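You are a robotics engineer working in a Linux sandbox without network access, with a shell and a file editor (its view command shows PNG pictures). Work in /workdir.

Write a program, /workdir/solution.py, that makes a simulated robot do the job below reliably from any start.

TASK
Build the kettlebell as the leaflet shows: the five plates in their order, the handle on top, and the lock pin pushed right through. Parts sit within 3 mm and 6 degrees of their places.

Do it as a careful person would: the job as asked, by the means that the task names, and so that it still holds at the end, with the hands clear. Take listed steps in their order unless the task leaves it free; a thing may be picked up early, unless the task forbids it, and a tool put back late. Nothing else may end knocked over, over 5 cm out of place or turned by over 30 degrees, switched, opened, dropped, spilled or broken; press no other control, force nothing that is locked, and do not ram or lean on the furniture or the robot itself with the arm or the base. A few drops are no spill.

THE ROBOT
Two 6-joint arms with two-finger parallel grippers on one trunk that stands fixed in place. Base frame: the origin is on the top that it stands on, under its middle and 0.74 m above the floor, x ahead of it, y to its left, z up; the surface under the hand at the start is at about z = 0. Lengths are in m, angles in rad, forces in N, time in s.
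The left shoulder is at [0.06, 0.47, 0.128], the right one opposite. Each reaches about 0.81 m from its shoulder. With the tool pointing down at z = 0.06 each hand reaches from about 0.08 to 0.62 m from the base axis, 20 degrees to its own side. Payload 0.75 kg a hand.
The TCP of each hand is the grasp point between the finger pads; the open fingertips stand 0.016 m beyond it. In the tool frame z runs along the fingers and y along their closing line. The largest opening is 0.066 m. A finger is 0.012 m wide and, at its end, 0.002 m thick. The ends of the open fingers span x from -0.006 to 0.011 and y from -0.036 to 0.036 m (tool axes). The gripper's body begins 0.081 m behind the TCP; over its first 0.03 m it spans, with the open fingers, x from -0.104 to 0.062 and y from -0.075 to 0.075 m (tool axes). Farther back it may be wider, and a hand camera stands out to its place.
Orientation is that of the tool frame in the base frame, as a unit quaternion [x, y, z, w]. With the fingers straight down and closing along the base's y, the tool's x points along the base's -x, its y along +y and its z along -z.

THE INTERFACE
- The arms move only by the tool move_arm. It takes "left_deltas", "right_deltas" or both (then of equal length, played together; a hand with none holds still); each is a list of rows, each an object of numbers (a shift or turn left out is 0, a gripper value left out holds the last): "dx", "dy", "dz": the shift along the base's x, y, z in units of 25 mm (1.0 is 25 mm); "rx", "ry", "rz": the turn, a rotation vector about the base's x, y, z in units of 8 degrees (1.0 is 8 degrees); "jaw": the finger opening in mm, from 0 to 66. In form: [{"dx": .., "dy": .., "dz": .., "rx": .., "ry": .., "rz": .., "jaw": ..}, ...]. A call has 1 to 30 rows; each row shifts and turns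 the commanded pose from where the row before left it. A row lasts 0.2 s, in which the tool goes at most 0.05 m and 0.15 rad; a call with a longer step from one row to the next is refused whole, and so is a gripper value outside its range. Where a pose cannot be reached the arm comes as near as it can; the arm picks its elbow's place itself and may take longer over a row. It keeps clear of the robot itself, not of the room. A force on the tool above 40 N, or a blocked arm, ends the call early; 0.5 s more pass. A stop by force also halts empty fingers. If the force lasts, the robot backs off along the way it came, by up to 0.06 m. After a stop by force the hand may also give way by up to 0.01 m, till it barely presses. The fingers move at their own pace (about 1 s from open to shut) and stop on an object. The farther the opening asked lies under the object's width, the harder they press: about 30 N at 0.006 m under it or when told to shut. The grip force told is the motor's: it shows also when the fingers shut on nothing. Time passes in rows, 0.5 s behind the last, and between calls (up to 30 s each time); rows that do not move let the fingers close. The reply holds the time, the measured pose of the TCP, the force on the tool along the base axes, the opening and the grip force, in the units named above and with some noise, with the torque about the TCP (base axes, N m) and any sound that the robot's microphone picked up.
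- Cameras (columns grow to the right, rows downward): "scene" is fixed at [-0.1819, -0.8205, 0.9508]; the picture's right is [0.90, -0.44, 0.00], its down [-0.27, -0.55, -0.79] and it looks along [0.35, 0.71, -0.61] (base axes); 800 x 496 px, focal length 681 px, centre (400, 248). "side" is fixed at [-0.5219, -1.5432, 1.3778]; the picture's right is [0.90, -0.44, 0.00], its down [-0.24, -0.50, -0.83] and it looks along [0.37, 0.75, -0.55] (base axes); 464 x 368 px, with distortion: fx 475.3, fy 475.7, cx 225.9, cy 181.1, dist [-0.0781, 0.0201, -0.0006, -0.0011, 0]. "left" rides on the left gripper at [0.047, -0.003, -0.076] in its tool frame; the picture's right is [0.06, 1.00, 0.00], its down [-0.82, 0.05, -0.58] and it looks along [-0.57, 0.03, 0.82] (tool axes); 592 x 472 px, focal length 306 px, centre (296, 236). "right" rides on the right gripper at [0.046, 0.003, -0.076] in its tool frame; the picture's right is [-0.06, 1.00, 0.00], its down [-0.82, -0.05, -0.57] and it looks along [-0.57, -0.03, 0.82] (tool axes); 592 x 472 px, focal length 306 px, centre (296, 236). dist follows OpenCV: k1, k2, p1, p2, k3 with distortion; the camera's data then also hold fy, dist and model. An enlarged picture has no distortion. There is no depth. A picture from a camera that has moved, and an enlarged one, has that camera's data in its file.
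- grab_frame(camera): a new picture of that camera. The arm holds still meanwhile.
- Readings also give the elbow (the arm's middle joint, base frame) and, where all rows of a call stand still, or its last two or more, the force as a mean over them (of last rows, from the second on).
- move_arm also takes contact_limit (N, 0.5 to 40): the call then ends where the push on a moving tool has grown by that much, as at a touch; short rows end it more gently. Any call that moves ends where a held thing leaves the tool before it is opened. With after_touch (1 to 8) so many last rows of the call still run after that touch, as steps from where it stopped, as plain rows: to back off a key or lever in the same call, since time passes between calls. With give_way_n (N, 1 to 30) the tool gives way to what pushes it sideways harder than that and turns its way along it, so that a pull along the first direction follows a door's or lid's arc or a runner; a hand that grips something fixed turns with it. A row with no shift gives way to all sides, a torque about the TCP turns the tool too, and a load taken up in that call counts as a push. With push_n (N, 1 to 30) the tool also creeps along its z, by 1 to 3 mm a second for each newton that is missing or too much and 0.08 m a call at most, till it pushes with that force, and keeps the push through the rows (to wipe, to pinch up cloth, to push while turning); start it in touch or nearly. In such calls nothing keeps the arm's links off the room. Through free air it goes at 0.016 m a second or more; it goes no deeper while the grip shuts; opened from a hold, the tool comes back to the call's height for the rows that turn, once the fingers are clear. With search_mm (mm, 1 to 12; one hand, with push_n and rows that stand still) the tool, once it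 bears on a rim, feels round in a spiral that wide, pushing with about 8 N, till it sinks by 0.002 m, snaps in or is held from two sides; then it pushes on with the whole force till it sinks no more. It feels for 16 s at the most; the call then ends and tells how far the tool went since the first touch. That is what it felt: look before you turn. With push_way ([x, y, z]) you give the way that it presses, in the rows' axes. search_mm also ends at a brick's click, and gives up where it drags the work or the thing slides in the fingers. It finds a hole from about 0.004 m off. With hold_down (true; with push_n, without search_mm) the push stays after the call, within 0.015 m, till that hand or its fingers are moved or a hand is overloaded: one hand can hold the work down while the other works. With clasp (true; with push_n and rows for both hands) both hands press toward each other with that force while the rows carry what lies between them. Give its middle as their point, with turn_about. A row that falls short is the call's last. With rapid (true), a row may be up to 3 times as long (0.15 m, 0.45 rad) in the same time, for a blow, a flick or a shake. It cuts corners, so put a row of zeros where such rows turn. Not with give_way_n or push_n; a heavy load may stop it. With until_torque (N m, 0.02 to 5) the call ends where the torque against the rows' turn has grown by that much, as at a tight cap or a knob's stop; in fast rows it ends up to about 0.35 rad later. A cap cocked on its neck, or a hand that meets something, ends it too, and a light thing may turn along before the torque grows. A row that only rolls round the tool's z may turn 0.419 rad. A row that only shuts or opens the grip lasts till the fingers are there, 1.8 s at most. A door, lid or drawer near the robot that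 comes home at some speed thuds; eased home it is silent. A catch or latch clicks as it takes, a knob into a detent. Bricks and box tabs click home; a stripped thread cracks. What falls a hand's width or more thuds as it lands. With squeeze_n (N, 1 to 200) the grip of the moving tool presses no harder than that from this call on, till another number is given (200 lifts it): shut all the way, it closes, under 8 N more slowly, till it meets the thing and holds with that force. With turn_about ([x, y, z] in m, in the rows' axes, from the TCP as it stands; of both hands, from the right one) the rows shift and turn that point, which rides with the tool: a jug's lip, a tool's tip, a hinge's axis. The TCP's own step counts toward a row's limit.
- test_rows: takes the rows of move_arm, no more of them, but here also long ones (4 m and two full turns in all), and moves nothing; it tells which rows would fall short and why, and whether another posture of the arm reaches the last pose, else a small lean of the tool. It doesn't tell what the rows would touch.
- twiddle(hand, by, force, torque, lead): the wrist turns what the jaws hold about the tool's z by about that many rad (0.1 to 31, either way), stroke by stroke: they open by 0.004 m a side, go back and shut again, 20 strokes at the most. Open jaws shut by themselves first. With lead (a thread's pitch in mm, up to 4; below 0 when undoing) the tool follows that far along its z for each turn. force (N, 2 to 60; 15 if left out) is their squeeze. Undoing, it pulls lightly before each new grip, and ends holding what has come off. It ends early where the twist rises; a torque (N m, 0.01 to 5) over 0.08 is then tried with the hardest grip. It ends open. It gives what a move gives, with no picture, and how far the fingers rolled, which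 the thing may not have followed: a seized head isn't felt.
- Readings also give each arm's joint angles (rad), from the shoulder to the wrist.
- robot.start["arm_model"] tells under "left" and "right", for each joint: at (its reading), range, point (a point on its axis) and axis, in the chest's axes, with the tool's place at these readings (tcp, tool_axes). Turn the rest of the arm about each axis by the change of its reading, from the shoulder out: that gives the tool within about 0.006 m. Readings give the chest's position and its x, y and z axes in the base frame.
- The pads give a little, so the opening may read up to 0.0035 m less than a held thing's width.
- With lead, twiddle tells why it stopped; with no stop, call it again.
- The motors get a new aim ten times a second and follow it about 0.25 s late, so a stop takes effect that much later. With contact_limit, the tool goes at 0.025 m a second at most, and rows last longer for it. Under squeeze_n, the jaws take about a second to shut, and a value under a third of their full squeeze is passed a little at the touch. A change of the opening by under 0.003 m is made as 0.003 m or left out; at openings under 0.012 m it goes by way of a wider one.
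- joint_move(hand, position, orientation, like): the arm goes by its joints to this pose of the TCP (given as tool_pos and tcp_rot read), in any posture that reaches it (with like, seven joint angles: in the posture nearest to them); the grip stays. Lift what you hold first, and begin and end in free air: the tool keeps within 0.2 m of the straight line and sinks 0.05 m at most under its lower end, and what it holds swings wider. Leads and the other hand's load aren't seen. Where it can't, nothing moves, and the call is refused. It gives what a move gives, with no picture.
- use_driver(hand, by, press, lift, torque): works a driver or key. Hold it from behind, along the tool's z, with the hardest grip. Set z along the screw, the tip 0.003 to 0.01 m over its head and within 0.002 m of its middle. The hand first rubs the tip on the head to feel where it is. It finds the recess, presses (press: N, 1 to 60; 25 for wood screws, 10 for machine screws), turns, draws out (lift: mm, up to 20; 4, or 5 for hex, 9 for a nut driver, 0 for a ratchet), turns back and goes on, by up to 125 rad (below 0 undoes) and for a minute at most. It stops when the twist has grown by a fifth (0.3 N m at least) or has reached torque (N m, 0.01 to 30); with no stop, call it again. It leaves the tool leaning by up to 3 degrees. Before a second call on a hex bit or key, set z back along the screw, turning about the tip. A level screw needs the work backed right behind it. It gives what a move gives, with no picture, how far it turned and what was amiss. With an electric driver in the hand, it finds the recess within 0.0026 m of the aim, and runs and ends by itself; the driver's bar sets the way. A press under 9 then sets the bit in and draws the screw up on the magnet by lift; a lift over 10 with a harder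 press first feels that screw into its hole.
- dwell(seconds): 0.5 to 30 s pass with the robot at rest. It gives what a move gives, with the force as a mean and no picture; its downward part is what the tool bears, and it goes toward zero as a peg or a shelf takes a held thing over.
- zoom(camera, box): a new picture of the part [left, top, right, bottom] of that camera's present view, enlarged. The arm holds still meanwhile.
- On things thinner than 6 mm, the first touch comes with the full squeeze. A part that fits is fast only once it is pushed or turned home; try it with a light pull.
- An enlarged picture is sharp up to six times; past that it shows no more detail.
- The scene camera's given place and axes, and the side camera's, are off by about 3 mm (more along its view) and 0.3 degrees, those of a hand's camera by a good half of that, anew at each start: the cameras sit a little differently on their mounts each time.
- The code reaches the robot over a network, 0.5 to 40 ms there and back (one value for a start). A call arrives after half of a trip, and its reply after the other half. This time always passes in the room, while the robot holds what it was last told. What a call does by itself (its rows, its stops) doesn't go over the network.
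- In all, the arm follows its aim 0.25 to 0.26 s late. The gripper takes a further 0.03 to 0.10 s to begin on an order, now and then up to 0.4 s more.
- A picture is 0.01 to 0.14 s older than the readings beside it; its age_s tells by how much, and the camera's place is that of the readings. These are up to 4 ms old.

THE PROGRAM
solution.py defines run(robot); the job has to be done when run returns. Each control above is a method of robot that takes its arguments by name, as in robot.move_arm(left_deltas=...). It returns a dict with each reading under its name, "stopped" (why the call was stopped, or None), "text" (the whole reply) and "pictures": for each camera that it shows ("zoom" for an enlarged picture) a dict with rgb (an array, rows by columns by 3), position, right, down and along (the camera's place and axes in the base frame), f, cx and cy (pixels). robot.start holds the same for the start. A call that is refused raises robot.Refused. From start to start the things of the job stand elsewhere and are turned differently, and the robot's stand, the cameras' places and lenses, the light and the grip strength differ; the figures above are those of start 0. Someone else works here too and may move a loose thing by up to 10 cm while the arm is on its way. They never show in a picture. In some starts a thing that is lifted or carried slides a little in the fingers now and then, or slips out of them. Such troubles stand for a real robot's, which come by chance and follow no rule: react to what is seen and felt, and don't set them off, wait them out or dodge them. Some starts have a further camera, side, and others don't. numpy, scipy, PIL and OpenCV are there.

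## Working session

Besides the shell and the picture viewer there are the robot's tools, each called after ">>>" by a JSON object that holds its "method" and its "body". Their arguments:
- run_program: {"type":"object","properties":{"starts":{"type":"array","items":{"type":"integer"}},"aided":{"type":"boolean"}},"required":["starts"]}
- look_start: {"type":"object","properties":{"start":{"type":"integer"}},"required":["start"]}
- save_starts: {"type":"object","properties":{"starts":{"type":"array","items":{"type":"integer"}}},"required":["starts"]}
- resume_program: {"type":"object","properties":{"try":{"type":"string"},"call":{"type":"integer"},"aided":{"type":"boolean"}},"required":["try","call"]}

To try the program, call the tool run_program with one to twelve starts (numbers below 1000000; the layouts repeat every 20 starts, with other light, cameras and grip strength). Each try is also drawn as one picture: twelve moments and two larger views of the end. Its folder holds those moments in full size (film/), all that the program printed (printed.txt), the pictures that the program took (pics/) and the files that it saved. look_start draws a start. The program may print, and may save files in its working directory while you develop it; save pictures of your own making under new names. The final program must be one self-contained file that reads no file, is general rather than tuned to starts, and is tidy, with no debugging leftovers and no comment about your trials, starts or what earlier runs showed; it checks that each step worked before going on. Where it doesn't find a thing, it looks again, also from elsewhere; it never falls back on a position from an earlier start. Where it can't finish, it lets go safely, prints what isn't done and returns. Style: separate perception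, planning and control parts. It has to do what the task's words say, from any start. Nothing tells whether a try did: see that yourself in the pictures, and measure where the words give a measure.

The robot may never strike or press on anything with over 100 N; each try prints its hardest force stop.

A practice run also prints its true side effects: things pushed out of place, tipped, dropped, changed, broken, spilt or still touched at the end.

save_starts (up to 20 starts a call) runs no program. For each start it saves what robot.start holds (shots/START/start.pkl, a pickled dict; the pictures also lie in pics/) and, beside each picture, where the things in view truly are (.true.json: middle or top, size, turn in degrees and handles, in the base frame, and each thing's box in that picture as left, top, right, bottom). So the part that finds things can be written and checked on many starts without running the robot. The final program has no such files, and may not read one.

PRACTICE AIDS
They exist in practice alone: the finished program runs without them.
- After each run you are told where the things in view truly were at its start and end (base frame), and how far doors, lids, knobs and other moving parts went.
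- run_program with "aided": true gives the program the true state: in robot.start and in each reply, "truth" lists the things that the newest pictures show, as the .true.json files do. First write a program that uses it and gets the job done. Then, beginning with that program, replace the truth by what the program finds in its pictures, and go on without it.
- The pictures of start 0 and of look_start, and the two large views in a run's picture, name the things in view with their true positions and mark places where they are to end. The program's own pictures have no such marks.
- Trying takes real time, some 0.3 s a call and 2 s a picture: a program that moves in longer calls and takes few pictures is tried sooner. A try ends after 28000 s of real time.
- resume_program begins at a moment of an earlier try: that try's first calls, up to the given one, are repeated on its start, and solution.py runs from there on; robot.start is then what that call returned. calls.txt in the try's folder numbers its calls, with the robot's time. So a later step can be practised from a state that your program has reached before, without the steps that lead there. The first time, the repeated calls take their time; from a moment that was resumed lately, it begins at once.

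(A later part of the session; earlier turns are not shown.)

View /tmp/a.png

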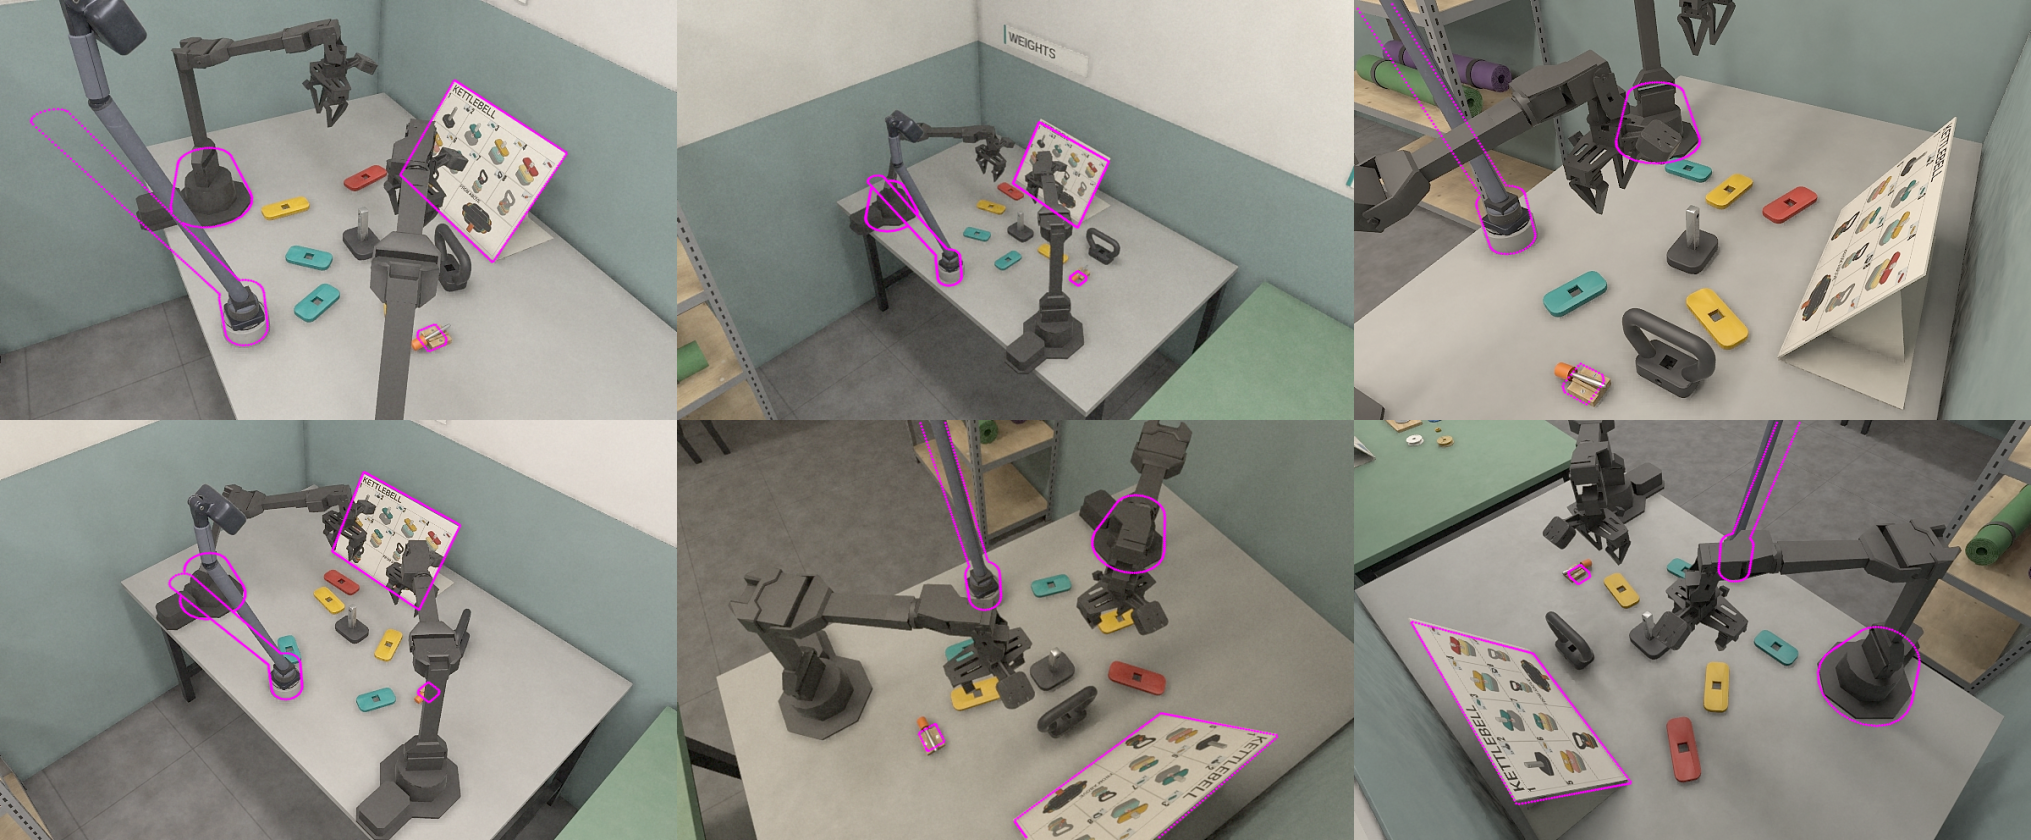

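```bash
cd /workdir; ls; ls src dev runs; wc -l src/*.py; cat src/a_base.py src/b_shapes.py
```

```text
dev
pics
runs
shots
solution.py
src
start0
dev:
build.py
camfit.py
fit0.py
kin.py
lagtest.py
lib.py
mont.py
probe_head.py
shapefit.py
t.py
t2.py

runs:
002_start1
003_start0
004_start2
004_start4
004_start9
005_start17
005_start3
005_start6
006_start9
007_start23
007_start9

src:
a_base.py
b_shapes.py
c_track.py
d_find.py
e_kin.py
   81 src/a_base.py
  162 src/b_shapes.py
  190 src/c_track.py
  169 src/d_find.py
  106 src/e_kin.py
  708 total
"""Builds the kettlebell: five plates and the handle go over the post, the pin locks them."""
import itertools
from dataclasses import dataclass, field

import cv2
import numpy as np
from scipy.ndimage import gaussian_filter1d
from scipy.spatial import ConvexHull
from scipy.spatial.transform import Rotation

MM = 0.001
DEG = np.pi / 180
X, Y, Z = np.eye(3)


# ----------------------------------------------------------------------------------------------
# Geometry: poses are 4 x 4 matrices
# ----------------------------------------------------------------------------------------------

def pose(position=(0, 0, 0), rotation=None):
    result = np.eye(4)
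    result[:3, 3] = position
    if rotation is not None:
        result[:3, :3] = rotation
    return result


def turn(rotvec):
    return cv2.Rodrigues(np.asarray(rotvec, float))[0]


def rotvec(matrix):
    return Rotation.from_matrix(matrix[:3, :3]).as_rotvec()


def spin(axis, angle):
    return pose(rotation=turn(np.asarray(axis) * angle))


def inv(frame):
    return pose(-frame[:3, :3].T @ frame[:3, 3], frame[:3, :3].T)


def apply(frame, points):
    return np.asarray(points) @ frame[:3, :3].T + frame[:3, 3]


def shifted(frame, shift):
    return pose(frame[:3, 3] + shift, frame[:3, :3])


def nudged(frame, step):
    """The frame shifted by step[:3] and turned about its own origin by step[3:]."""
    return pose(frame[:3, 3] + step[:3], turn(step[3:]) @ frame[:3, :3])


def step_between(start, end):
    return np.r_[end[:3, 3] - start[:3, 3], rotvec(end[:3, :3] @ start[:3, :3].T)]


def gap_between(start, end):
    """Distance and angle between two poses."""
    step = step_between(start, end)
    return np.linalg.norm(step[:3]), np.linalg.norm(step[3:])


def unit(vector):
    return vector / np.maximum(np.linalg.norm(vector, axis=-1, keepdims=True), 1e-12)


def heading(frame):
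    return np.arctan2(frame[1, 0], frame[0, 0])


def standing(x, y, yaw, z=0.0):
    return pose((x, y, z), turn(Z * yaw))


def tilt_of(frame):
    return np.arccos(np.clip(frame[2, 2], -1, 1))


# ----------------------------------------------------------------------------------------------
# Shapes of the parts
# ----------------------------------------------------------------------------------------------

class Solid:
    """A convex piece of a part. Its tone names the picture channel in which its outline shows."""

    def __init__(self, vertices, tone=None):
        hull = ConvexHull(vertices)
        self.vertices = hull.points[hull.vertices]
        self.planes = np.unique(np.round(hull.equations, 5), axis=0)
        self.middle = self.vertices.mean(axis=0)
        self.radius = np.linalg.norm(self.vertices - self.middle, axis=1).max()
        self.tone = tone

    def entry(self, origin, rays, margin):
        """For rays origin + s * ray: the s at which each enters the solid, else infinity."""
        slope = rays @ self.planes[:, :3].T
        room = margin - self.planes[:, 3] - self.planes[:, :3] @ origin
        s = room / np.where(np.abs(slope) < 1e-12, 1e-12, slope)
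        enter = np.where(slope < 0, s, -np.inf).max(axis=1)
        leave = np.where(slope >= 0, s, np.inf).min(axis=1)
        return np.where((enter < leave) & (leave > 0), enter, np.inf)

    def distance(self, points):
        return (points @ self.planes[:, :3].T + self.planes[:, 3]).max(axis=1)


@dataclass
class Rim:
    """The edge of a hole, seen while the face that it lies in is turned to the camera."""
    points: np.ndarray
    facing: np.ndarray
    tone: str


@dataclass
class Shape:
    solids: list
    rims: list = field(default_factory=list)


def rounded_rectangle(length, width, radius, z, facets=5):
    arc = np.linspace(0, np.pi / 2, facets + 1)
    corner = np.c_[length / 2 - radius + radius * np.cos(arc), width / 2 - radius + radius * np.sin(arc)]
    ring = np.vstack([corner, corner[::-1] * (-1, 1), -corner, corner[::-1] * (1, -1)])
    return np.c_[ring, np.full(len(ring), z)]


def rounded_block(length, width, radius, bottom, top, edge, tone):
    rings = []
    for angle in np.linspace(0, np.pi / 2, 3):
        inset, drop = edge * (1 - np.cos(angle)), edge * (1 - np.sin(angle))
        for z in (bottom + drop, top - drop):
            rings.append(rounded_rectangle(length - 2 * inset, width - 2 * inset, radius - inset, z))
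    return Solid(np.vstack(rings) * MM, tone)


def circle(centre, axis, radius, facets=24):
    u = unit(np.cross(axis, Y if abs(axis[1]) < 0.9 else X))
    angles = np.linspace(0, 2 * np.pi, facets, endpoint=False)[:, None]
    return np.asarray(centre) + radius * (np.cos(angles) * u + np.sin(angles) * np.cross(axis, u))


def square(side, z):
    return np.array([(1, 1, 0), (-1, 1, 0), (-1, -1, 0), (1, -1, 0)]) * side / 2 + Z * z


def lathed(profile, tone):
    """A solid round the x axis from (x, radius) pairs."""
    return Solid(np.vstack([circle(X * x, X, radius) for x, radius in profile]) * MM, tone)


def tube(path, radius, tone):
    path = np.asarray(path, float)
    ways = unit(np.diff(path, axis=0))
    tangents = unit(np.vstack([ways[:1], ways[:-1] + ways[1:], ways[-1:]]))
    rings = [circle(point, tangent, radius) for point, tangent in zip(path, tangents)]
    return [Solid(np.vstack(pair) * MM, tone) for pair in zip(rings, rings[1:])]


def box(low, high):
    return Solid(np.array(list(itertools.product(*zip(low, high)))) * MM)


PLATE_LENGTHS = {"teal": 112, "yellow": 128, "red": 138}
PLATE_THICKNESS = 13 * MM
BASE_TOP, POST_TOP = 22 * MM, 116 * MM
BAR_HEIGHT, CROSS_HOLE = 105 * MM, 14 * MM
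KNOB_LENGTH, SHAFT_LENGTH = 29 * MM, 64 * MM


def plate_shape(colour):
    rims = [Rim(square(21, 13) * MM, Z, colour), Rim(square(21, 0) * MM, -Z, colour)]
    return Shape([rounded_block(PLATE_LENGTHS[colour], 56, 16.8, 0, 13, 2.1, colour)], rims)


def base_shape():
    foot = rounded_block(104, 76, 21.8, 1.8, 22, 2.8, "dark")
    post = rounded_block(20.1, 20.1, 3.2, 19, 116, 3.15, "steel")
    return Shape([foot, post], [Rim(circle((0, 10 * s, 102), Y, 5) * MM, s * Y, "light") for s in (1, -1)])


def handle_shape():
    half = [(37.1, 24), (62.3, 57.2), (65.3, 62.7), (66.4, 68.9), (66.6, 81.7), (65.3, 91.8), (61, 99.1),
            (53.9, 103.5), (43.7, 104.9)]
    path = [(x, 0, z) for x, z in half] + [(-x, 0, z) for x, z in half[::-1]]
    block = rounded_block(98.3, 56, 14.1, 0, 28.1, 3.1, "dark")
    return Shape([block] + tube(path, 12.5, "dark"), [Rim(square(21, 28.1) * MM, Z, "light")])


def pin_shape():
    """The origin is where the shaft leaves the knob; x points to the tip."""
    knob = lathed([(-29, 8.2), (-28.2, 10.1), (-26.3, 11), (0, 11)], "orange")
    return Shape([knob, lathed([(0, 4), (59.9, 4), (64, 2)], "steel")])


def leaflet_shape():
    """The origin is the middle of the board's lower edge; it leans back along x."""
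    board = [(x + d, y, z) for x, z in ((0, 0), (147, 265)) for y in (-210, 210) for d in (0, 2)]
    prop = [(x, y, z) for x, z in ((10, 0), (193, 0), (140, 230)) for y in (-205, 205)]
    return Shape([Solid(np.array(board) * MM, "light"), Solid(np.array(prop) * MM)])


def column(*discs):
    return Solid(np.vstack([circle(centre, Z, radius, 12) for centre, radius in discs]) * MM)


SHAPES = {**{colour: plate_shape(colour) for colour in PLATE_LENGTHS},
          "base": base_shape(), "handle": handle_shape(), "pin": pin_shape(), "leaflet": leaflet_shape(),
          "cradle": Shape([box((0, -22, 0), (43, 22, 15))]),
          "trunk": Shape([column(((0, 0, 0), 47), ((0, 0, 100), 47)), column(((0, 0, 90), 30), ((-150, 0, 600), 35))]),
          "pedestal": Shape([column(((0, 0, 0), 115), ((0, 0, 170), 70))])}


@dataclass(eq=False)
class Thing:
    kind: str
    frame: np.ndarray

    @property
    def body(self):
        return SHAPES[self.kind], self.frame

    @property
    def place(self):
        return self.frame[:3, 3]


def finger_shape(opening):
    """Both fingers in the tool frame."""
    corners = np.array([(-6, 0, 16), (7, 0, 16), (-6, 3, 16), (7, 3, 16), (-18, 17, -18), (18, 17, -18),
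                        (-31, 3, -52), (29, 3, -52), (-31, 28, -52), (29, 28, -52),
                        (-24, 4, -80), (22, 4, -80), (-24, 30, -80), (22, 30, -80)]) * MM
    return Shape([Solid((corners + Y * opening / 2) * (1, side, 1)) for side in (1, -1)])


OPEN = 66 * MM
PALM = Shape([box((-24, -77, -108), (24, 77, -80)), box((-42, -35, -240), (34, 35, -100)),
              box((-120, -27, -150), (-40, 27, -100)), box((20, -13, -98), (63, 13, -70))])
```

```bash
cd /workdir; cat src/c_track.py src/d_find.py
```

```text
# ----------------------------------------------------------------------------------------------
# Perception: pictures, and the fit of a part's outline to the edges in them
# ----------------------------------------------------------------------------------------------

# Mixes of red, green and blue that fall from the inside of an outline to its outside.
TONES = {
    "teal": (-1.0, 0.55, 0.45), "yellow": (0.55, 0.45, -1.0), "red": (1.0, -0.55, -0.45),
    "orange": (1.0, -0.2, -0.8), "dark": (-0.33, -0.34, -0.33), "light": (0.33, 0.34, 0.33),
}


class View:
    """A picture with its camera; `frame` takes camera coordinates to the base frame."""

    def __init__(self, picture):
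        axes = np.array([picture["right"], picture["down"], picture["along"]]).T
        self.frame = pose(picture["position"], Rotation.from_matrix(axes).as_matrix())
        self.f = float(picture["f"])
        self.centre = np.array([picture["cx"], picture["cy"]], float)
        self.rgb = np.asarray(picture["rgb"], np.float32)
        self.size = np.array(self.rgb.shape[1::-1])
        self.blockers = []
        self.hsv = None

    def pixels(self, points):
        """Where points given in camera coordinates show."""
        return self.centre + self.f * points[..., :2] / np.maximum(points[..., 2:], 1e-3)

    def project(self, points):
        return self.pixels(apply(inv(self.frame), points))

    def inside(self, pixels, border=0):
        return ((pixels > border) & (pixels < self.size - border)).all(axis=-1)

    def rays(self, pixels):
        pixels = np.asarray(pixels, float)
        flat = (pixels - self.centre) / self.f
        return np.concatenate([flat, np.ones(pixels.shape[:-1] + (1,))], axis=-1) @ self.frame[:3, :3].T

    def on_level(self, pixels, z):
        rays = self.rays(pixels)
        return self.frame[:3, 3] + rays * (z - self.frame[2, 3]) / np.minimum(rays[..., 2:], -1e-3)

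    def sample(self, pixels):
        grid = (pixels - 0.5).astype(np.float32)
        return cv2.remap(self.rgb, grid[..., 0], grid[..., 1], cv2.INTER_LINEAR, borderMode=cv2.BORDER_REPLICATE)


@dataclass
class Outline:
    """Points along a part's visible edges (part frame), with the outward way in the picture."""
    points: np.ndarray
    normals: np.ndarray
    tones: np.ndarray

    def only(self, keep):
        return Outline(self.points[keep], self.normals[keep], self.tones[keep])


def along_ring(ring, view, in_camera, spacing):
    """Evenly spaced points on a closed convex ring and their outward normals in the picture."""
    closed = np.vstack([ring, ring[:1]])
    way = np.r_[0, np.cumsum(np.linalg.norm(np.diff(closed, axis=0), axis=1))]
    count = max(16, int(way[-1] / spacing))
    at = (np.arange(count) + 0.5) * way[-1] / count
    points = np.c_[tuple(np.interp(at, way, closed[:, i]) for i in range(3))]
    corners = view.pixels(apply(in_camera, closed))
    sides = np.diff(corners, axis=0)
    sense = np.sign(np.sum(corners[:-1, 0] * sides[:, 1] - corners[:-1, 1] * sides[:, 0]))
    normals = unit(np.c_[sides[:, 1], -sides[:, 0]]) * sense
    return points, normals[np.searchsorted(way, at) - 1]


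def hidden(view, points, blockers, margin):
    """Which points (base frame) lie behind one of the (shape, pose) blockers."""
    result = np.zeros(len(points), bool)
    for shape, frame in blockers:
        eye = apply(inv(frame), view.frame[:3, 3])
        rays = apply(inv(frame), points) - eye
        for solid in shape.solids:
            result |= solid.entry(eye, rays, margin) < 1
    return result


def outline_of(shape, frame, view, blockers=()):
    in_camera = inv(view.frame) @ frame
    eye = inv(in_camera)[:3, 3]
    spacing = np.clip(4 * np.linalg.norm(eye) / view.f, 0.5 * MM, 6 * MM)
    points, normals, tones, owners = [np.zeros((0, 3))], [np.zeros((0, 2))], [], []
    for index, solid in enumerate(shape.solids):
        corners = apply(in_camera, solid.vertices)
        if solid.tone is None or corners[:, 2].min() < 5 * MM:
            continue
        hull = cv2.convexHull(view.pixels(corners).astype(np.float32), returnPoints=False)[:, 0]
        ring, outward = along_ring(solid.vertices[hull], view, in_camera, spacing)
        points.append(ring), normals.append(outward)
        tones += [solid.tone] * len(ring)
        owners += [index] * len(ring)
    for rim in shape.rims:
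        if unit(eye - rim.points.mean(axis=0)) @ rim.facing > 0.25:
            ring, outward = along_ring(rim.points, view, in_camera, spacing / 2)
            points.append(ring), normals.append(-outward)
            tones += [rim.tone] * len(ring)
            owners += [-1] * len(ring)
    outline = Outline(np.vstack(points), np.vstack(normals), np.array(tones))
    keep = view.inside(view.pixels(apply(in_camera, outline.points)), 3)
    outline, owners = outline.only(keep), np.array(owners, int)[keep]
    keep = ~hidden(view, apply(frame, outline.points), [*view.blockers, *blockers], 1.5 * MM)
    rays = outline.points - eye
    short_of_face = 1 - 2 * MM / np.linalg.norm(rays, axis=1)
    for index, solid in enumerate(shape.solids):
        entry = solid.entry(eye, rays, 0.3 * MM)
        merges = (outline.tones == solid.tone) & (owners >= 0) & np.isfinite(entry)
        keep &= (owners == index) | ~(merges | (entry < short_of_face))
    return outline.only(keep)


def find_edges(view, pixels, outline, reach):
    """Offset along each normal to the best edge within reach, and how strong that edge is."""
    offsets = np.arange(-reach - 3, reach + 3.1, 0.5)
    colours = view.sample(pixels[:, None] + offsets[:, None] * outline.normals[:, None])
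    slopes = -gaussian_filter1d(colours, 1.8, axis=1, order=1, mode="nearest") * 2
    mixes = np.array([TONES.get(tone, TONES["light"]) for tone in outline.tones]).reshape(-1, 3)
    fall = np.einsum("nkc,nc->nk", slopes, mixes)
    steel = outline.tones == "steel"
    fall[steel] = np.linalg.norm(slopes[steel], axis=2) / np.sqrt(3)
    peaks = (fall >= np.roll(fall, 1, axis=1)) & (fall > np.roll(fall, -1, axis=1)) & (np.abs(offsets) <= reach)
    score = np.where(peaks, np.sqrt(np.maximum(fall, 0)) * (1 - 0.5 * (offsets / reach) ** 2), 0)
    best = np.clip(score.argmax(axis=1), 1, len(offsets) - 2)
    rows = np.arange(len(best))
    before, peak, after = fall[rows, best - 1], fall[rows, best], fall[rows, best + 1]
    fraction = (before - after) / np.minimum(2 * (before - 2 * peak + after), -1e-6)
    return offsets[best] + 0.5 * np.clip(fraction, -1, 1), np.where(score[rows, best] > 0, peak, 0)


@dataclass
class Fit:
    frame: np.ndarray
    support: float  # share of the outline that lies on an edge
    count: int      # outline points that do


def edge_equations(shape, frame, view, blockers, reach, edges=None):
    """Finds the edges near a posed shape. Gives its outline, the edges' places and their weights."""
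    outline = outline_of(shape, frame, view, blockers)
    if len(outline.points) == 0:
        return outline, np.zeros((0, 2)), np.zeros(0)
    pixels = view.project(apply(frame, outline.points))
    offsets, strength = find_edges(view, pixels, outline, reach)
    return outline, pixels + offsets[:, None] * outline.normals, np.clip((strength - 1.0) / 4.0, 0, 1)


def misses(frame, view, outline, edges):
    """How far the edges lie from the outline (pixels), and its change with a step of the pose."""
    world = apply(frame, outline.points)
    camera = apply(inv(view.frame), world)
    miss = np.sum((edges - view.pixels(camera)) * outline.normals, axis=1)
    slant = np.sum(outline.normals * camera[:, :2], axis=1) / camera[:, 2]
    gradient = (np.c_[outline.normals, -slant] * view.f / camera[:, 2:]) @ view.frame[:3, :3].T
    return miss, np.c_[gradient, np.cross(world - frame[:3, 3], gradient)]


def fit_pose(pieces, guess, views, slack, reaches=(12, 6, 3, 2), blockers=()):
    """Fits a rigid group of (shape, pose in the group) pieces to the edges in the views.

    slack: how far the pose may be from the guess, as six standard deviations (m and rad, base axes).
    """
    frame, stiffness = guess, np.diag(1 / np.square(slack))
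    support, count = 0.0, 0
    for reach in reaches:
        found = []
        for view, (index, (shape, place)) in itertools.product(views, enumerate(pieces)):
            others = [(s, frame @ p) for i, (s, p) in enumerate(pieces) if i != index]
            outline, edges, weights = edge_equations(shape, frame @ place, view, [*blockers, *others], reach)
            outline.points = apply(place, outline.points)
            found.append((view, outline, edges, weights))
        weights = np.concatenate([f[3] for f in found])
        if len(weights) < 12:
            return Fit(frame, 0.0, 0)
        for width in np.geomspace(reach, max(reach / 3, 0.8), 5):
            miss, slope = (np.concatenate(a) for a in zip(*(misses(frame, *f[:3]) for f in found)))
            weight = weights / (1 + (miss / width) ** 2) ** 2 / max(1.0, width) ** 2
            normal = slope.T @ (slope * weight[:, None]) + stiffness
            pull = slope.T @ (weight * miss) - stiffness @ step_between(guess, frame)
            frame = nudged(frame, np.linalg.solve(normal, pull))
        good = (np.abs(miss) < 1.2) & (weights > 0.1)
        support, count = good.mean(), int(good.sum())
    return Fit(frame, support, count)


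# ----------------------------------------------------------------------------------------------
# Perception: finding the parts
# ----------------------------------------------------------------------------------------------

WORK_AREA = ((-0.09, 0.72), (-0.58, 0.62))
ON_TABLE = np.array([20 * MM, 20 * MM, 5 * MM, 1 * DEG, 1 * DEG, 10 * DEG])


def area_grid(spacing):
    xs, ys = (np.arange(low, high, spacing) for low, high in WORK_AREA)
    return np.array([(x, y, 0.0) for x in xs for y in ys])


def balanced_hsv(view):
    """Hue in degrees, saturation, and brightness as a multiple of the bare table's."""
    if view.hsv is None:
        pixels = view.project(area_grid(0.02))
        pixels = pixels[view.inside(pixels)].astype(int)
        colours = view.rgb[pixels[:, 1], pixels[:, 0]] if len(pixels) > 30 else view.rgb.reshape(-1, 3)[::97]
        grey = colours[np.ptp(colours, axis=1) < 0.27 * colours.max(axis=1) + 1]
        level = grey.mean(axis=1)
        bright = level > 0.55 * np.percentile(level, 90)
        white = np.median(grey[bright], axis=0)
        view.hsv = cv2.cvtColor(cv2.GaussianBlur(view.rgb / white, (0, 0), 0.7).astype(np.float32), cv2.COLOR_RGB2HSV)
    return view.hsv


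def colour_mask(view, kind):
    hue, saturation, value = np.moveaxis(balanced_hsv(view), 2, 0)
    if kind in ("base", "handle"):
        return (value < 0.62) & (saturation < 0.4)
    if kind == "leaflet":
        return (value > 1.12) & (saturation < 0.25)
    middle, width, least = {"teal": (178, 22, 0.33), "yellow": (45, 11, 0.55), "red": (0, 11, 0.45),
                            "pin": (21, 10, 0.55)}[kind]
    return (np.abs((hue - middle + 180) % 360 - 180) < width) & (saturation > least) & (value > 0.25)


def open_mask(view, blockers):
    """Pixels that none of the blockers covers."""
    covered = np.zeros(view.rgb.shape[:2], np.uint8)
    for shape, frame in [*view.blockers, *blockers]:
        for solid in shape.solids:
            corners = apply(inv(view.frame) @ frame, solid.vertices)
            if corners[:, 2].max() > 0.01:
                cv2.fillConvexPoly(covered, cv2.convexHull(view.pixels(corners).astype(np.int32)), 1)
    return covered == 0


def probes(kind):
    """Points that lie within a part, and points beside it, in the part's frame."""
    if kind in PLATE_LENGTHS:
        length = PLATE_LENGTHS[kind]
        inner = [(x, y, 8) for x in np.linspace(-length / 2 + 9, length / 2 - 9, 6) for y in (-19, 19)]
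        outer = rounded_rectangle(length + 26, 82, 28, 6, 2)
    elif kind == "base":
        inner = [(x, y, 12) for x in (-42, -20, 20, 42) for y in (-28, 0, 28)]
        outer = rounded_rectangle(140, 112, 40, 10, 2)
    elif kind == "handle":
        inner = [solid.middle / MM for solid in SHAPES[kind].solids[1:]] + [(-22, 0, 105), (22, 0, 105)]
        inner += [(x, y, 14) for x in (-38, 0, 38) for y in (-18, 18)]
        outer = [(x, y, z) for x, z in ((-98, 85), (98, 85), (-72, 10), (72, 10)) for y in (-15, 15)]
        outer += [(x, 0, z) for x in (-30, 0, 30) for z in (68, 136)] + [(0, -50, 5), (0, 50, 5)]
    elif kind == "pin":
        inner = [(x, y, 0) for x in (-23, -14, -5) for y in (-5, 5)]
        outer = [(x, y, 0) for x in (-24, -4) for y in (-22, 22)] + [(-42, 0, 0), (14, 0, 0)]
    else:
        def on_board(pairs):
            return [(0.485 * up, across, 0.875 * up) for across, up in pairs]
        across, ups = np.linspace(-190, 190, 9), np.linspace(20, 280, 6)
        inner = on_board([(a, u) for a in across for u in (12, 292)] + [(a, u) for a in (-200, 200) for u in ups])
        outer = on_board([(a, 320) for a in across] + [(a, u) for a in (-228, 228) for u in ups])
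        outer += [(-18, a, 0) for a in across]
    return np.array(inner) * MM, np.array(outer) * MM


def rest_poses(kind):
    """The ways in which a part may rest on the table, with its origin above (0, 0)."""
    half_turn, full_turn = np.arange(0, np.pi, 15 * DEG), np.arange(0, 2 * np.pi, 15 * DEG)
    if kind == "leaflet":
        rests = [(np.eye(4), np.arange(-24, 25, 4) * DEG)]
    elif kind == "pin":
        rests = [(pose(Z * 17 * MM, turn(-Y * 13 * DEG)), full_turn), (pose(Z * 11 * MM), full_turn)]
    elif kind == "handle":
        rests = [(np.eye(4), half_turn), (pose(Z * 32 * MM, turn(X * 101 * DEG)), full_turn)]
    else:
        rests = [(np.eye(4), half_turn)]
    return [spin(Z, yaw) @ rest for rest, yaws in rests for yaw in yaws]


def probe_scores(view, mask, clear, inner, outer):
    """How well the probes of each candidate (first axis) agree with the colour mask."""
    shares = []
    for points in (inner, outer):
        pixels = view.project(points)
        columns, rows = np.moveaxis(np.clip(pixels, 0, view.size - 1).astype(int), -1, 0)
        seen = view.inside(pixels) & clear[rows, columns]
        shares.append(((mask[rows, columns] & seen).sum(axis=-1), seen.sum(axis=-1), points.shape[-2]))
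    (hits, seen, total), (stray, seen_beside, total_beside) = shares
    return (hits / np.maximum(seen, 0.6 * total) * np.minimum(1, 2.5 * seen_beside / total_beside)
            - stray / np.maximum(seen_beside, 1))


def candidates(kind, view, blockers):
    """Rough poses of a kind of part in one view, the likeliest first."""
    mask, clear = colour_mask(view, kind), open_mask(view, blockers)
    inner, outer = probes(kind)
    places = area_grid({"pin": 5 * MM, "leaflet": 12 * MM}.get(kind, 8 * MM))
    if kind != "leaflet":
        near = cv2.dilate((mask & clear).astype(np.uint8), np.ones((3, 3), np.uint8)) > 0
        pixels = view.project(places[:, None] + np.array([(0, 0, 12), (16, 0, 12), (-16, 0, 12), (0, 16, 12),
                                                          (0, -16, 12)]) * MM)
        columns, rows = np.moveaxis(np.clip(pixels, 0, view.size - 1).astype(int), -1, 0)
        places = places[(near[rows, columns] & view.inside(pixels)).any(axis=1)]
    else:
        places = places[places[:, 0] > 0.25]
    if len(places) == 0:
        return []
    rests = rest_poses(kind)
    scores = np.array([probe_scores(view, mask, clear, places[:, None] + apply(rest, inner),
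                                    places[:, None] + apply(rest, outer)) for rest in rests])
    found = []
    while len(found) < 4 and scores.max() > 0.45:
        rest, place = np.unravel_index(scores.argmax(), scores.shape)
        found.append(shifted(rests[rest], places[place]))
        scores[:, np.linalg.norm(places - places[place], axis=1) < 0.04] = 0
    return found


def colour_share(kind, frame, view, blockers):
    """Share of the visible probes within the part that have its colour."""
    points = apply(frame, probes(kind)[0])
    pixels = view.project(points)
    pixels = pixels[view.inside(pixels) & ~hidden(view, points, [*view.blockers, *blockers], 0)].astype(int)
    return colour_mask(view, kind)[pixels[:, 1], pixels[:, 0]].mean() if len(pixels) >= 3 else 0.0


def refine(kind, guess, view, blockers=(), slack=ON_TABLE, off_by=10 * MM):
    """The part's pose near the guess, or None where the picture doesn't bear it out."""
    reach = np.clip(off_by * view.f / np.linalg.norm(guess[:3, 3] - view.frame[:3, 3]), 5, 40)
    reaches = np.round(np.geomspace(reach, 2, 2 + int(np.log2(reach))))
    fit = fit_pose([(SHAPES[kind], np.eye(4))], guess, [view], slack, reaches, blockers)
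    enough = fit.support > (0.5 if kind == "leaflet" else 0.65) and fit.count >= 20
    return fit if enough and colour_share(kind, fit.frame, view, blockers) > 0.7 else None


def pin_guesses(frame):
    """The knob alone doesn't tell where the pin points: all rest poses about the knob's middle."""
    middle = apply(frame, -X * KNOB_LENGTH / 2)
    return [shifted(rest, (middle - apply(rest, -X * KNOB_LENGTH / 2)) * (1, 1, 0)) for rest in rest_poses("pin")]


def edge_score(kind, frame, view, blockers):
    return edge_equations(SHAPES[kind], frame, view, blockers, 5)[2].mean(dtype=float)


def detect(kind, view, blockers=()):
    """All parts of a kind that one view shows, the best seen first."""
    fits = []
    for guess in candidates(kind, view, blockers):
        guesses = [guess]
        if kind == "pin":
            guesses = sorted(pin_guesses(guess), key=lambda g: -edge_score(kind, g, view, blockers))[:8]
        tries = [fit for fit in (refine(kind, g, view, blockers) for g in guesses) if fit]
        if tries:
            fits.append(max(tries, key=lambda fit: fit.support))
    return sorted(fits, key=lambda fit: -fit.support * np.sqrt(fit.count))
```

```bash
cd /workdir; cat src/e_kin.py dev/lib.py dev/build.py dev/probe_head.py dev/mont.py
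```

```text
# ----------------------------------------------------------------------------------------------
# Planning: the arm's kinematics and what is wrong with its readings
# ----------------------------------------------------------------------------------------------

class Chain:
    """One arm's joints. `errors` holds its root's displacement, joint offsets and camera mount."""

    ERROR_SPREAD = np.r_[[8 * MM] * 2, 4 * MM, [0.3 * DEG] * 3, np.array([1.5, 1, 1, 2.5, 2.5, 2.5]) * DEG,
                         [1.5 * MM] * 2, 3 * MM, [0.2 * DEG] * 3]

    def __init__(self, model, chest):
        self.used = [i for i, (low, high) in enumerate(model["range"]) if high > low]
        self.limits = np.array(model["range"])[self.used]
        self.zero = np.array(model["at"])[self.used]
        self.axes = unit(np.array(model["axis"])[self.used]) @ chest[:3, :3].T
        self.points = apply(chest, np.array(model["point"])[self.used])
        self.tool = chest @ pose(model["tcp"], Rotation.from_matrix(np.array(model["tool_axes"]).T).as_matrix())
        self.shoulder = self.points[1]
        self.errors = np.zeros(18)

    def linkage(self, q):
        """Tool pose, joint axes and joint points by the readings' own model."""
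        rotation, shift, axes, points = np.eye(3), np.zeros(3), [], []
        for axis, point, angle in zip(self.axes, self.points, q - self.zero):
            axes.append(rotation @ axis)
            points.append(rotation @ point + shift)
            rotation = rotation @ turn(axis * angle)
            shift = points[-1] - rotation @ point
        return pose(shift, rotation) @ self.tool, np.array(axes), np.array(points)

    def root(self, errors):
        return nudged(pose(self.shoulder), errors[:6]) @ pose(-self.shoulder)

    def true_tool(self, q, errors=None):
        errors = self.errors if errors is None else errors
        return self.root(errors) @ self.linkage(q + errors[6:12])[0]

    def true_camera(self, q, camera_as_read, errors=None):
        errors = self.errors if errors is None else errors
        mount = inv(self.linkage(q)[0]) @ camera_as_read
        return self.true_tool(q, errors) @ mount @ nudged(np.eye(4), errors[12:])

    def jacobian(self, q):
        tool, axes, points = self.linkage(q)
        return tool, np.c_[np.cross(axes, tool[:3, 3] - points), axes].T

    def solve(self, tool, seed):
        """Joint readings at which the readings' model puts the tool there, or None."""
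        q = np.array(seed, float)
        for _ in range(30):
            now, jacobian = self.jacobian(q)
            step = step_between(now, tool)
            if np.abs(step).max() < 1e-6:
                return q
            change = np.linalg.solve(jacobian.T @ jacobian + 1e-6 * np.eye(6), jacobian.T @ step)
            q += change * min(1.0, 0.5 / np.abs(change).max())
            q[2] = max(q[2], self.limits[2, 0])
        return None

    def reach(self, tool, seed=None):
        """Joint readings that truly put the tool there, elbow up and wrist bent down, or None."""
        tool = inv(self.root(self.errors)) @ tool
        wrist = apply(tool, apply(inv(self.tool), self.points[4])) - self.shoulder
        if np.linalg.norm(wrist) > sum(np.linalg.norm(self.points[i] - self.points[2]) for i in (1, 4)):
            return None
        q = self.solve(tool, self.first_guess(tool, wrist) if seed is None else seed + self.errors[6:12])
        if q is None:
            return None
        q -= self.errors[6:12]
        q[5] = (q[5] + np.pi) % (2 * np.pi) - np.pi
        return q if self.ease(q) > 0 else None

    def first_guess(self, tool, wrist):
        home = self.points[4] - self.shoulder
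        swing = np.arctan2(wrist[1], wrist[0]) - np.arctan2(home[1], home[0])
        q = np.array([self.zero[0] + swing * np.sign(self.axes[0, 2]), 0.2, 1.4, 0.0, 1.5, 0.0])
        now, axes, _ = self.linkage(q)
        q[5] = np.arctan2(np.cross(now[:3, 0], tool[:3, 0]) @ axes[5], now[:3, 0] @ tool[:3, 0])
        return q

    def ease(self, q):
        """Distance (rad) from the joints' limits, the stretched elbow and the straight wrist."""
        return min((q - self.limits[:, 0]).min() - 0.05, (self.limits[:, 1] - q).min() - 0.05,
                   q[2] - 0.25, q[4] - 0.25, 2.0 - abs(q[3]))

    def calibrate(self, sightings, target):
        """Fits the errors to (joints, camera as read, target in the camera, information) sightings."""
        def residuals(errors):
            steps = [step_between(self.true_camera(q, camera, errors) @ seen, target)
                     for q, camera, seen, _ in sightings]
            return np.array([whiten @ step for step, (*_, whiten) in zip(steps, sightings)])

        errors, weights = self.errors.copy(), np.ones(len(sightings))
        for _ in range(8):
            now = residuals(errors)
            slope = np.array([((residuals(errors + 1e-5 * e) - now) * weights[:, None]).ravel() / 1e-5
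                              for e in np.eye(18)]).T
            prior = np.diag(self.ERROR_SPREAD ** -2)
            errors -= np.linalg.solve(slope.T @ slope + prior,
                                      slope.T @ (now * weights[:, None]).ravel() + prior @ errors)
            misfit = np.linalg.norm(residuals(errors), axis=1)
            weights = 1 / np.sqrt(1 + (misfit / max(4.0, 2 * np.median(misfit))) ** 4)
        self.errors = errors
        return misfit

import glob, json, pickle, sys, os
for _f in sorted(glob.glob('/workdir/src/*.py')): exec(compile(open(_f).read(),_f,'exec'))
sys.path.insert(0,'/workdir/dev')
from mont import mont
np.set_printoptions(precision=2,suppress=True,linewidth=170)
def loadpic(path):
    d=json.load(open(path.replace('.png','.json'))); d={k:(np.array(v) if isinstance(v,list) else v) for k,v in d.items()}
    d['rgb']=cv2.imread(path)[:,:,::-1].copy(); return d
def draw(view,items,scale=1,gain=1.0,blockers=(),im=None):
    if im is None:
        im=(255*(view.rgb[:,:,::-1]/255)**gain).astype(np.uint8); im=cv2.resize(im,None,fx=scale,fy=scale,interpolation=cv2.INTER_CUBIC)
    for i,(s,T) in enumerate(items):
        o=outline_of(s,T,view,[x for j,x in enumerate(items) if j!=i]+list(blockers))
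        for u in view.project(apply(T,o.points)): cv2.circle(im,(int((u[0]*scale-.5)*16),int((u[1]*scale-.5)*16)),14,(255,0,255),-1,cv2.LINE_AA,4)
    return im
def truth(i):
    T={}
    for f in glob.glob(f'/workdir/shots/{i%20}/pics/*.true.json'):
        for t in json.load(open(f))['things']: T[(t['name'],tuple(t['centre']))]=t
    return list(T.values())
def six(T): return np.r_[T[:3,3]*1000,np.degrees(rotvec(T))]
def tool_of(r,hand): return pose(r[hand+'_tool_pos'],Rotation.from_quat(r[hand+'_tcp_rot']).as_matrix())
def world_items(s):
    out=[]
    for t in truth(s):
        n=t['name']; k=n.split()[0] if 'plate' in n else n.split()[-1]
        if k=='leaflet': continue
        if k=='pin': out.append([k,pose(t['centre'],turn(-Y*13*DEG))@pose((-0.017,0,0))]); continue
        out.append([k,standing(*t['centre'][:2],np.radians(t['yaw']))])
    return out
def hullmask(view,shape,T):
    m=np.zeros(view.rgb.shape[:2],np.uint8); ys,xs=np.mgrid[0:m.shape[0]:2,0:m.shape[1]:2]
    P=view.frame[:3,3]+view.rays(np.c_[xs.ravel(),ys.ravel()]+.5)
    return cv2.resize(hidden(view,P,[(shape,T)],0).reshape(xs.shape).astype(np.uint8),m.shape[::-1])
import glob,sys
extra=sys.argv[1:]
s=''.join(open(f).read() for f in sorted(glob.glob('/workdir/src/*.py'))).rstrip('\n')+'\n'
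for f in extra: s+='\n\n'+open(f).read()
open('/workdir/solution.py','w').write(s)
import numpy as np, cv2, pickle, os, sys
from scipy.spatial.transform import Rotation as Rot
LOG=[]
def rec(tag,r):
    d={k:v for k,v in r.items() if k not in('text',)}
    LOG.append((tag,d)); return r
def row(d,rv,jaw=None):
    r=dict(zip(['dx','dy','dz','rx','ry','rz'],[float(x) for x in list(np.array(d)/0.025)+list(np.degrees(rv)/8)]))
    if jaw is not None: r['jaw']=jaw
    return r
def show(r,hand,tag=''):
    print(tag,r['t'],r['stopped'],r[hand+'_tool_pos'],r[hand+'_tcp_rot'],r[hand+'_contact_force'],r[hand+'_grip_width'],r[hand+'_grasp_force'],r[hand+'_joint angles'])
def goto(robot, st, hand, p, R=None, step=0.03, **kw):
    p0=np.array(st[hand+'_tool_pos']); R0=Rot.from_quat(st[hand+'_tcp_rot'])
    d=np.array(p)-p0; rv=np.zeros(3) if R is None else (R*R0.inv()).as_rotvec()
    n=int(max(1,np.ceil(np.linalg.norm(d)/step),np.ceil(np.linalg.norm(rv)/0.12)))
    r=rec('move',robot.move_arm(**{hand+'_deltas':[row(d/n,rv/n)]*n},**kw))
    show(r,hand,'goto %s'%np.round(p,4))
    return r
DOWN=Rot.from_quat([0,1,0,0])
def ori(yaw=0,pitch=0): return Rot.from_euler('z',yaw,degrees=True)*Rot.from_euler('y',-pitch,degrees=True)*DOWN
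def proj(pic,P):
    d=np.array(P)-pic['position']; z=d@pic['along']
    return np.array([pic['cx']+pic['f']*(d@pic['right'])/z,pic['cy']+pic['f']*(d@pic['down'])/z]),z
def zoom_at(robot,pic,cam,P,size):
    (u,v),z=proj(pic,P); h,w=pic['rgb'].shape[:2]; hh=min(h/2,size/2*pic['f']/z); hw=hh*w/h
    u=np.clip(u,hw,w-hw); v=np.clip(v,hh,h-hh)
    return rec('zoom '+cam,robot.zoom(camera=cam,box=[int(u-hw),int(v-hh),int(u+hw),int(v+hh)]))
def save(): pickle.dump(LOG,open('log.pkl','wb'))
import cv2,numpy as np,sys
def mont(ims,cols,h=400,out='/tmp/a.png'):
    ims=[cv2.imread(f) if isinstance(f,str) else f for f in ims]
    ims=[cv2.resize(x,(int(x.shape[1]*h/x.shape[0]),h),interpolation=cv2.INTER_AREA) for x in ims]
    rows=[np.hstack(ims[i:i+cols]) for i in range(0,len(ims),cols)]
    w=max(r.shape[1] for r in rows)
    cv2.imwrite(out,np.vstack([np.pad(r,((0,0),(0,w-r.shape[1]),(0,0))) for r in rows]))
if __name__=='__main__':
    mont(sys.argv[3:],int(sys.argv[1]),int(sys.argv[2]))
```

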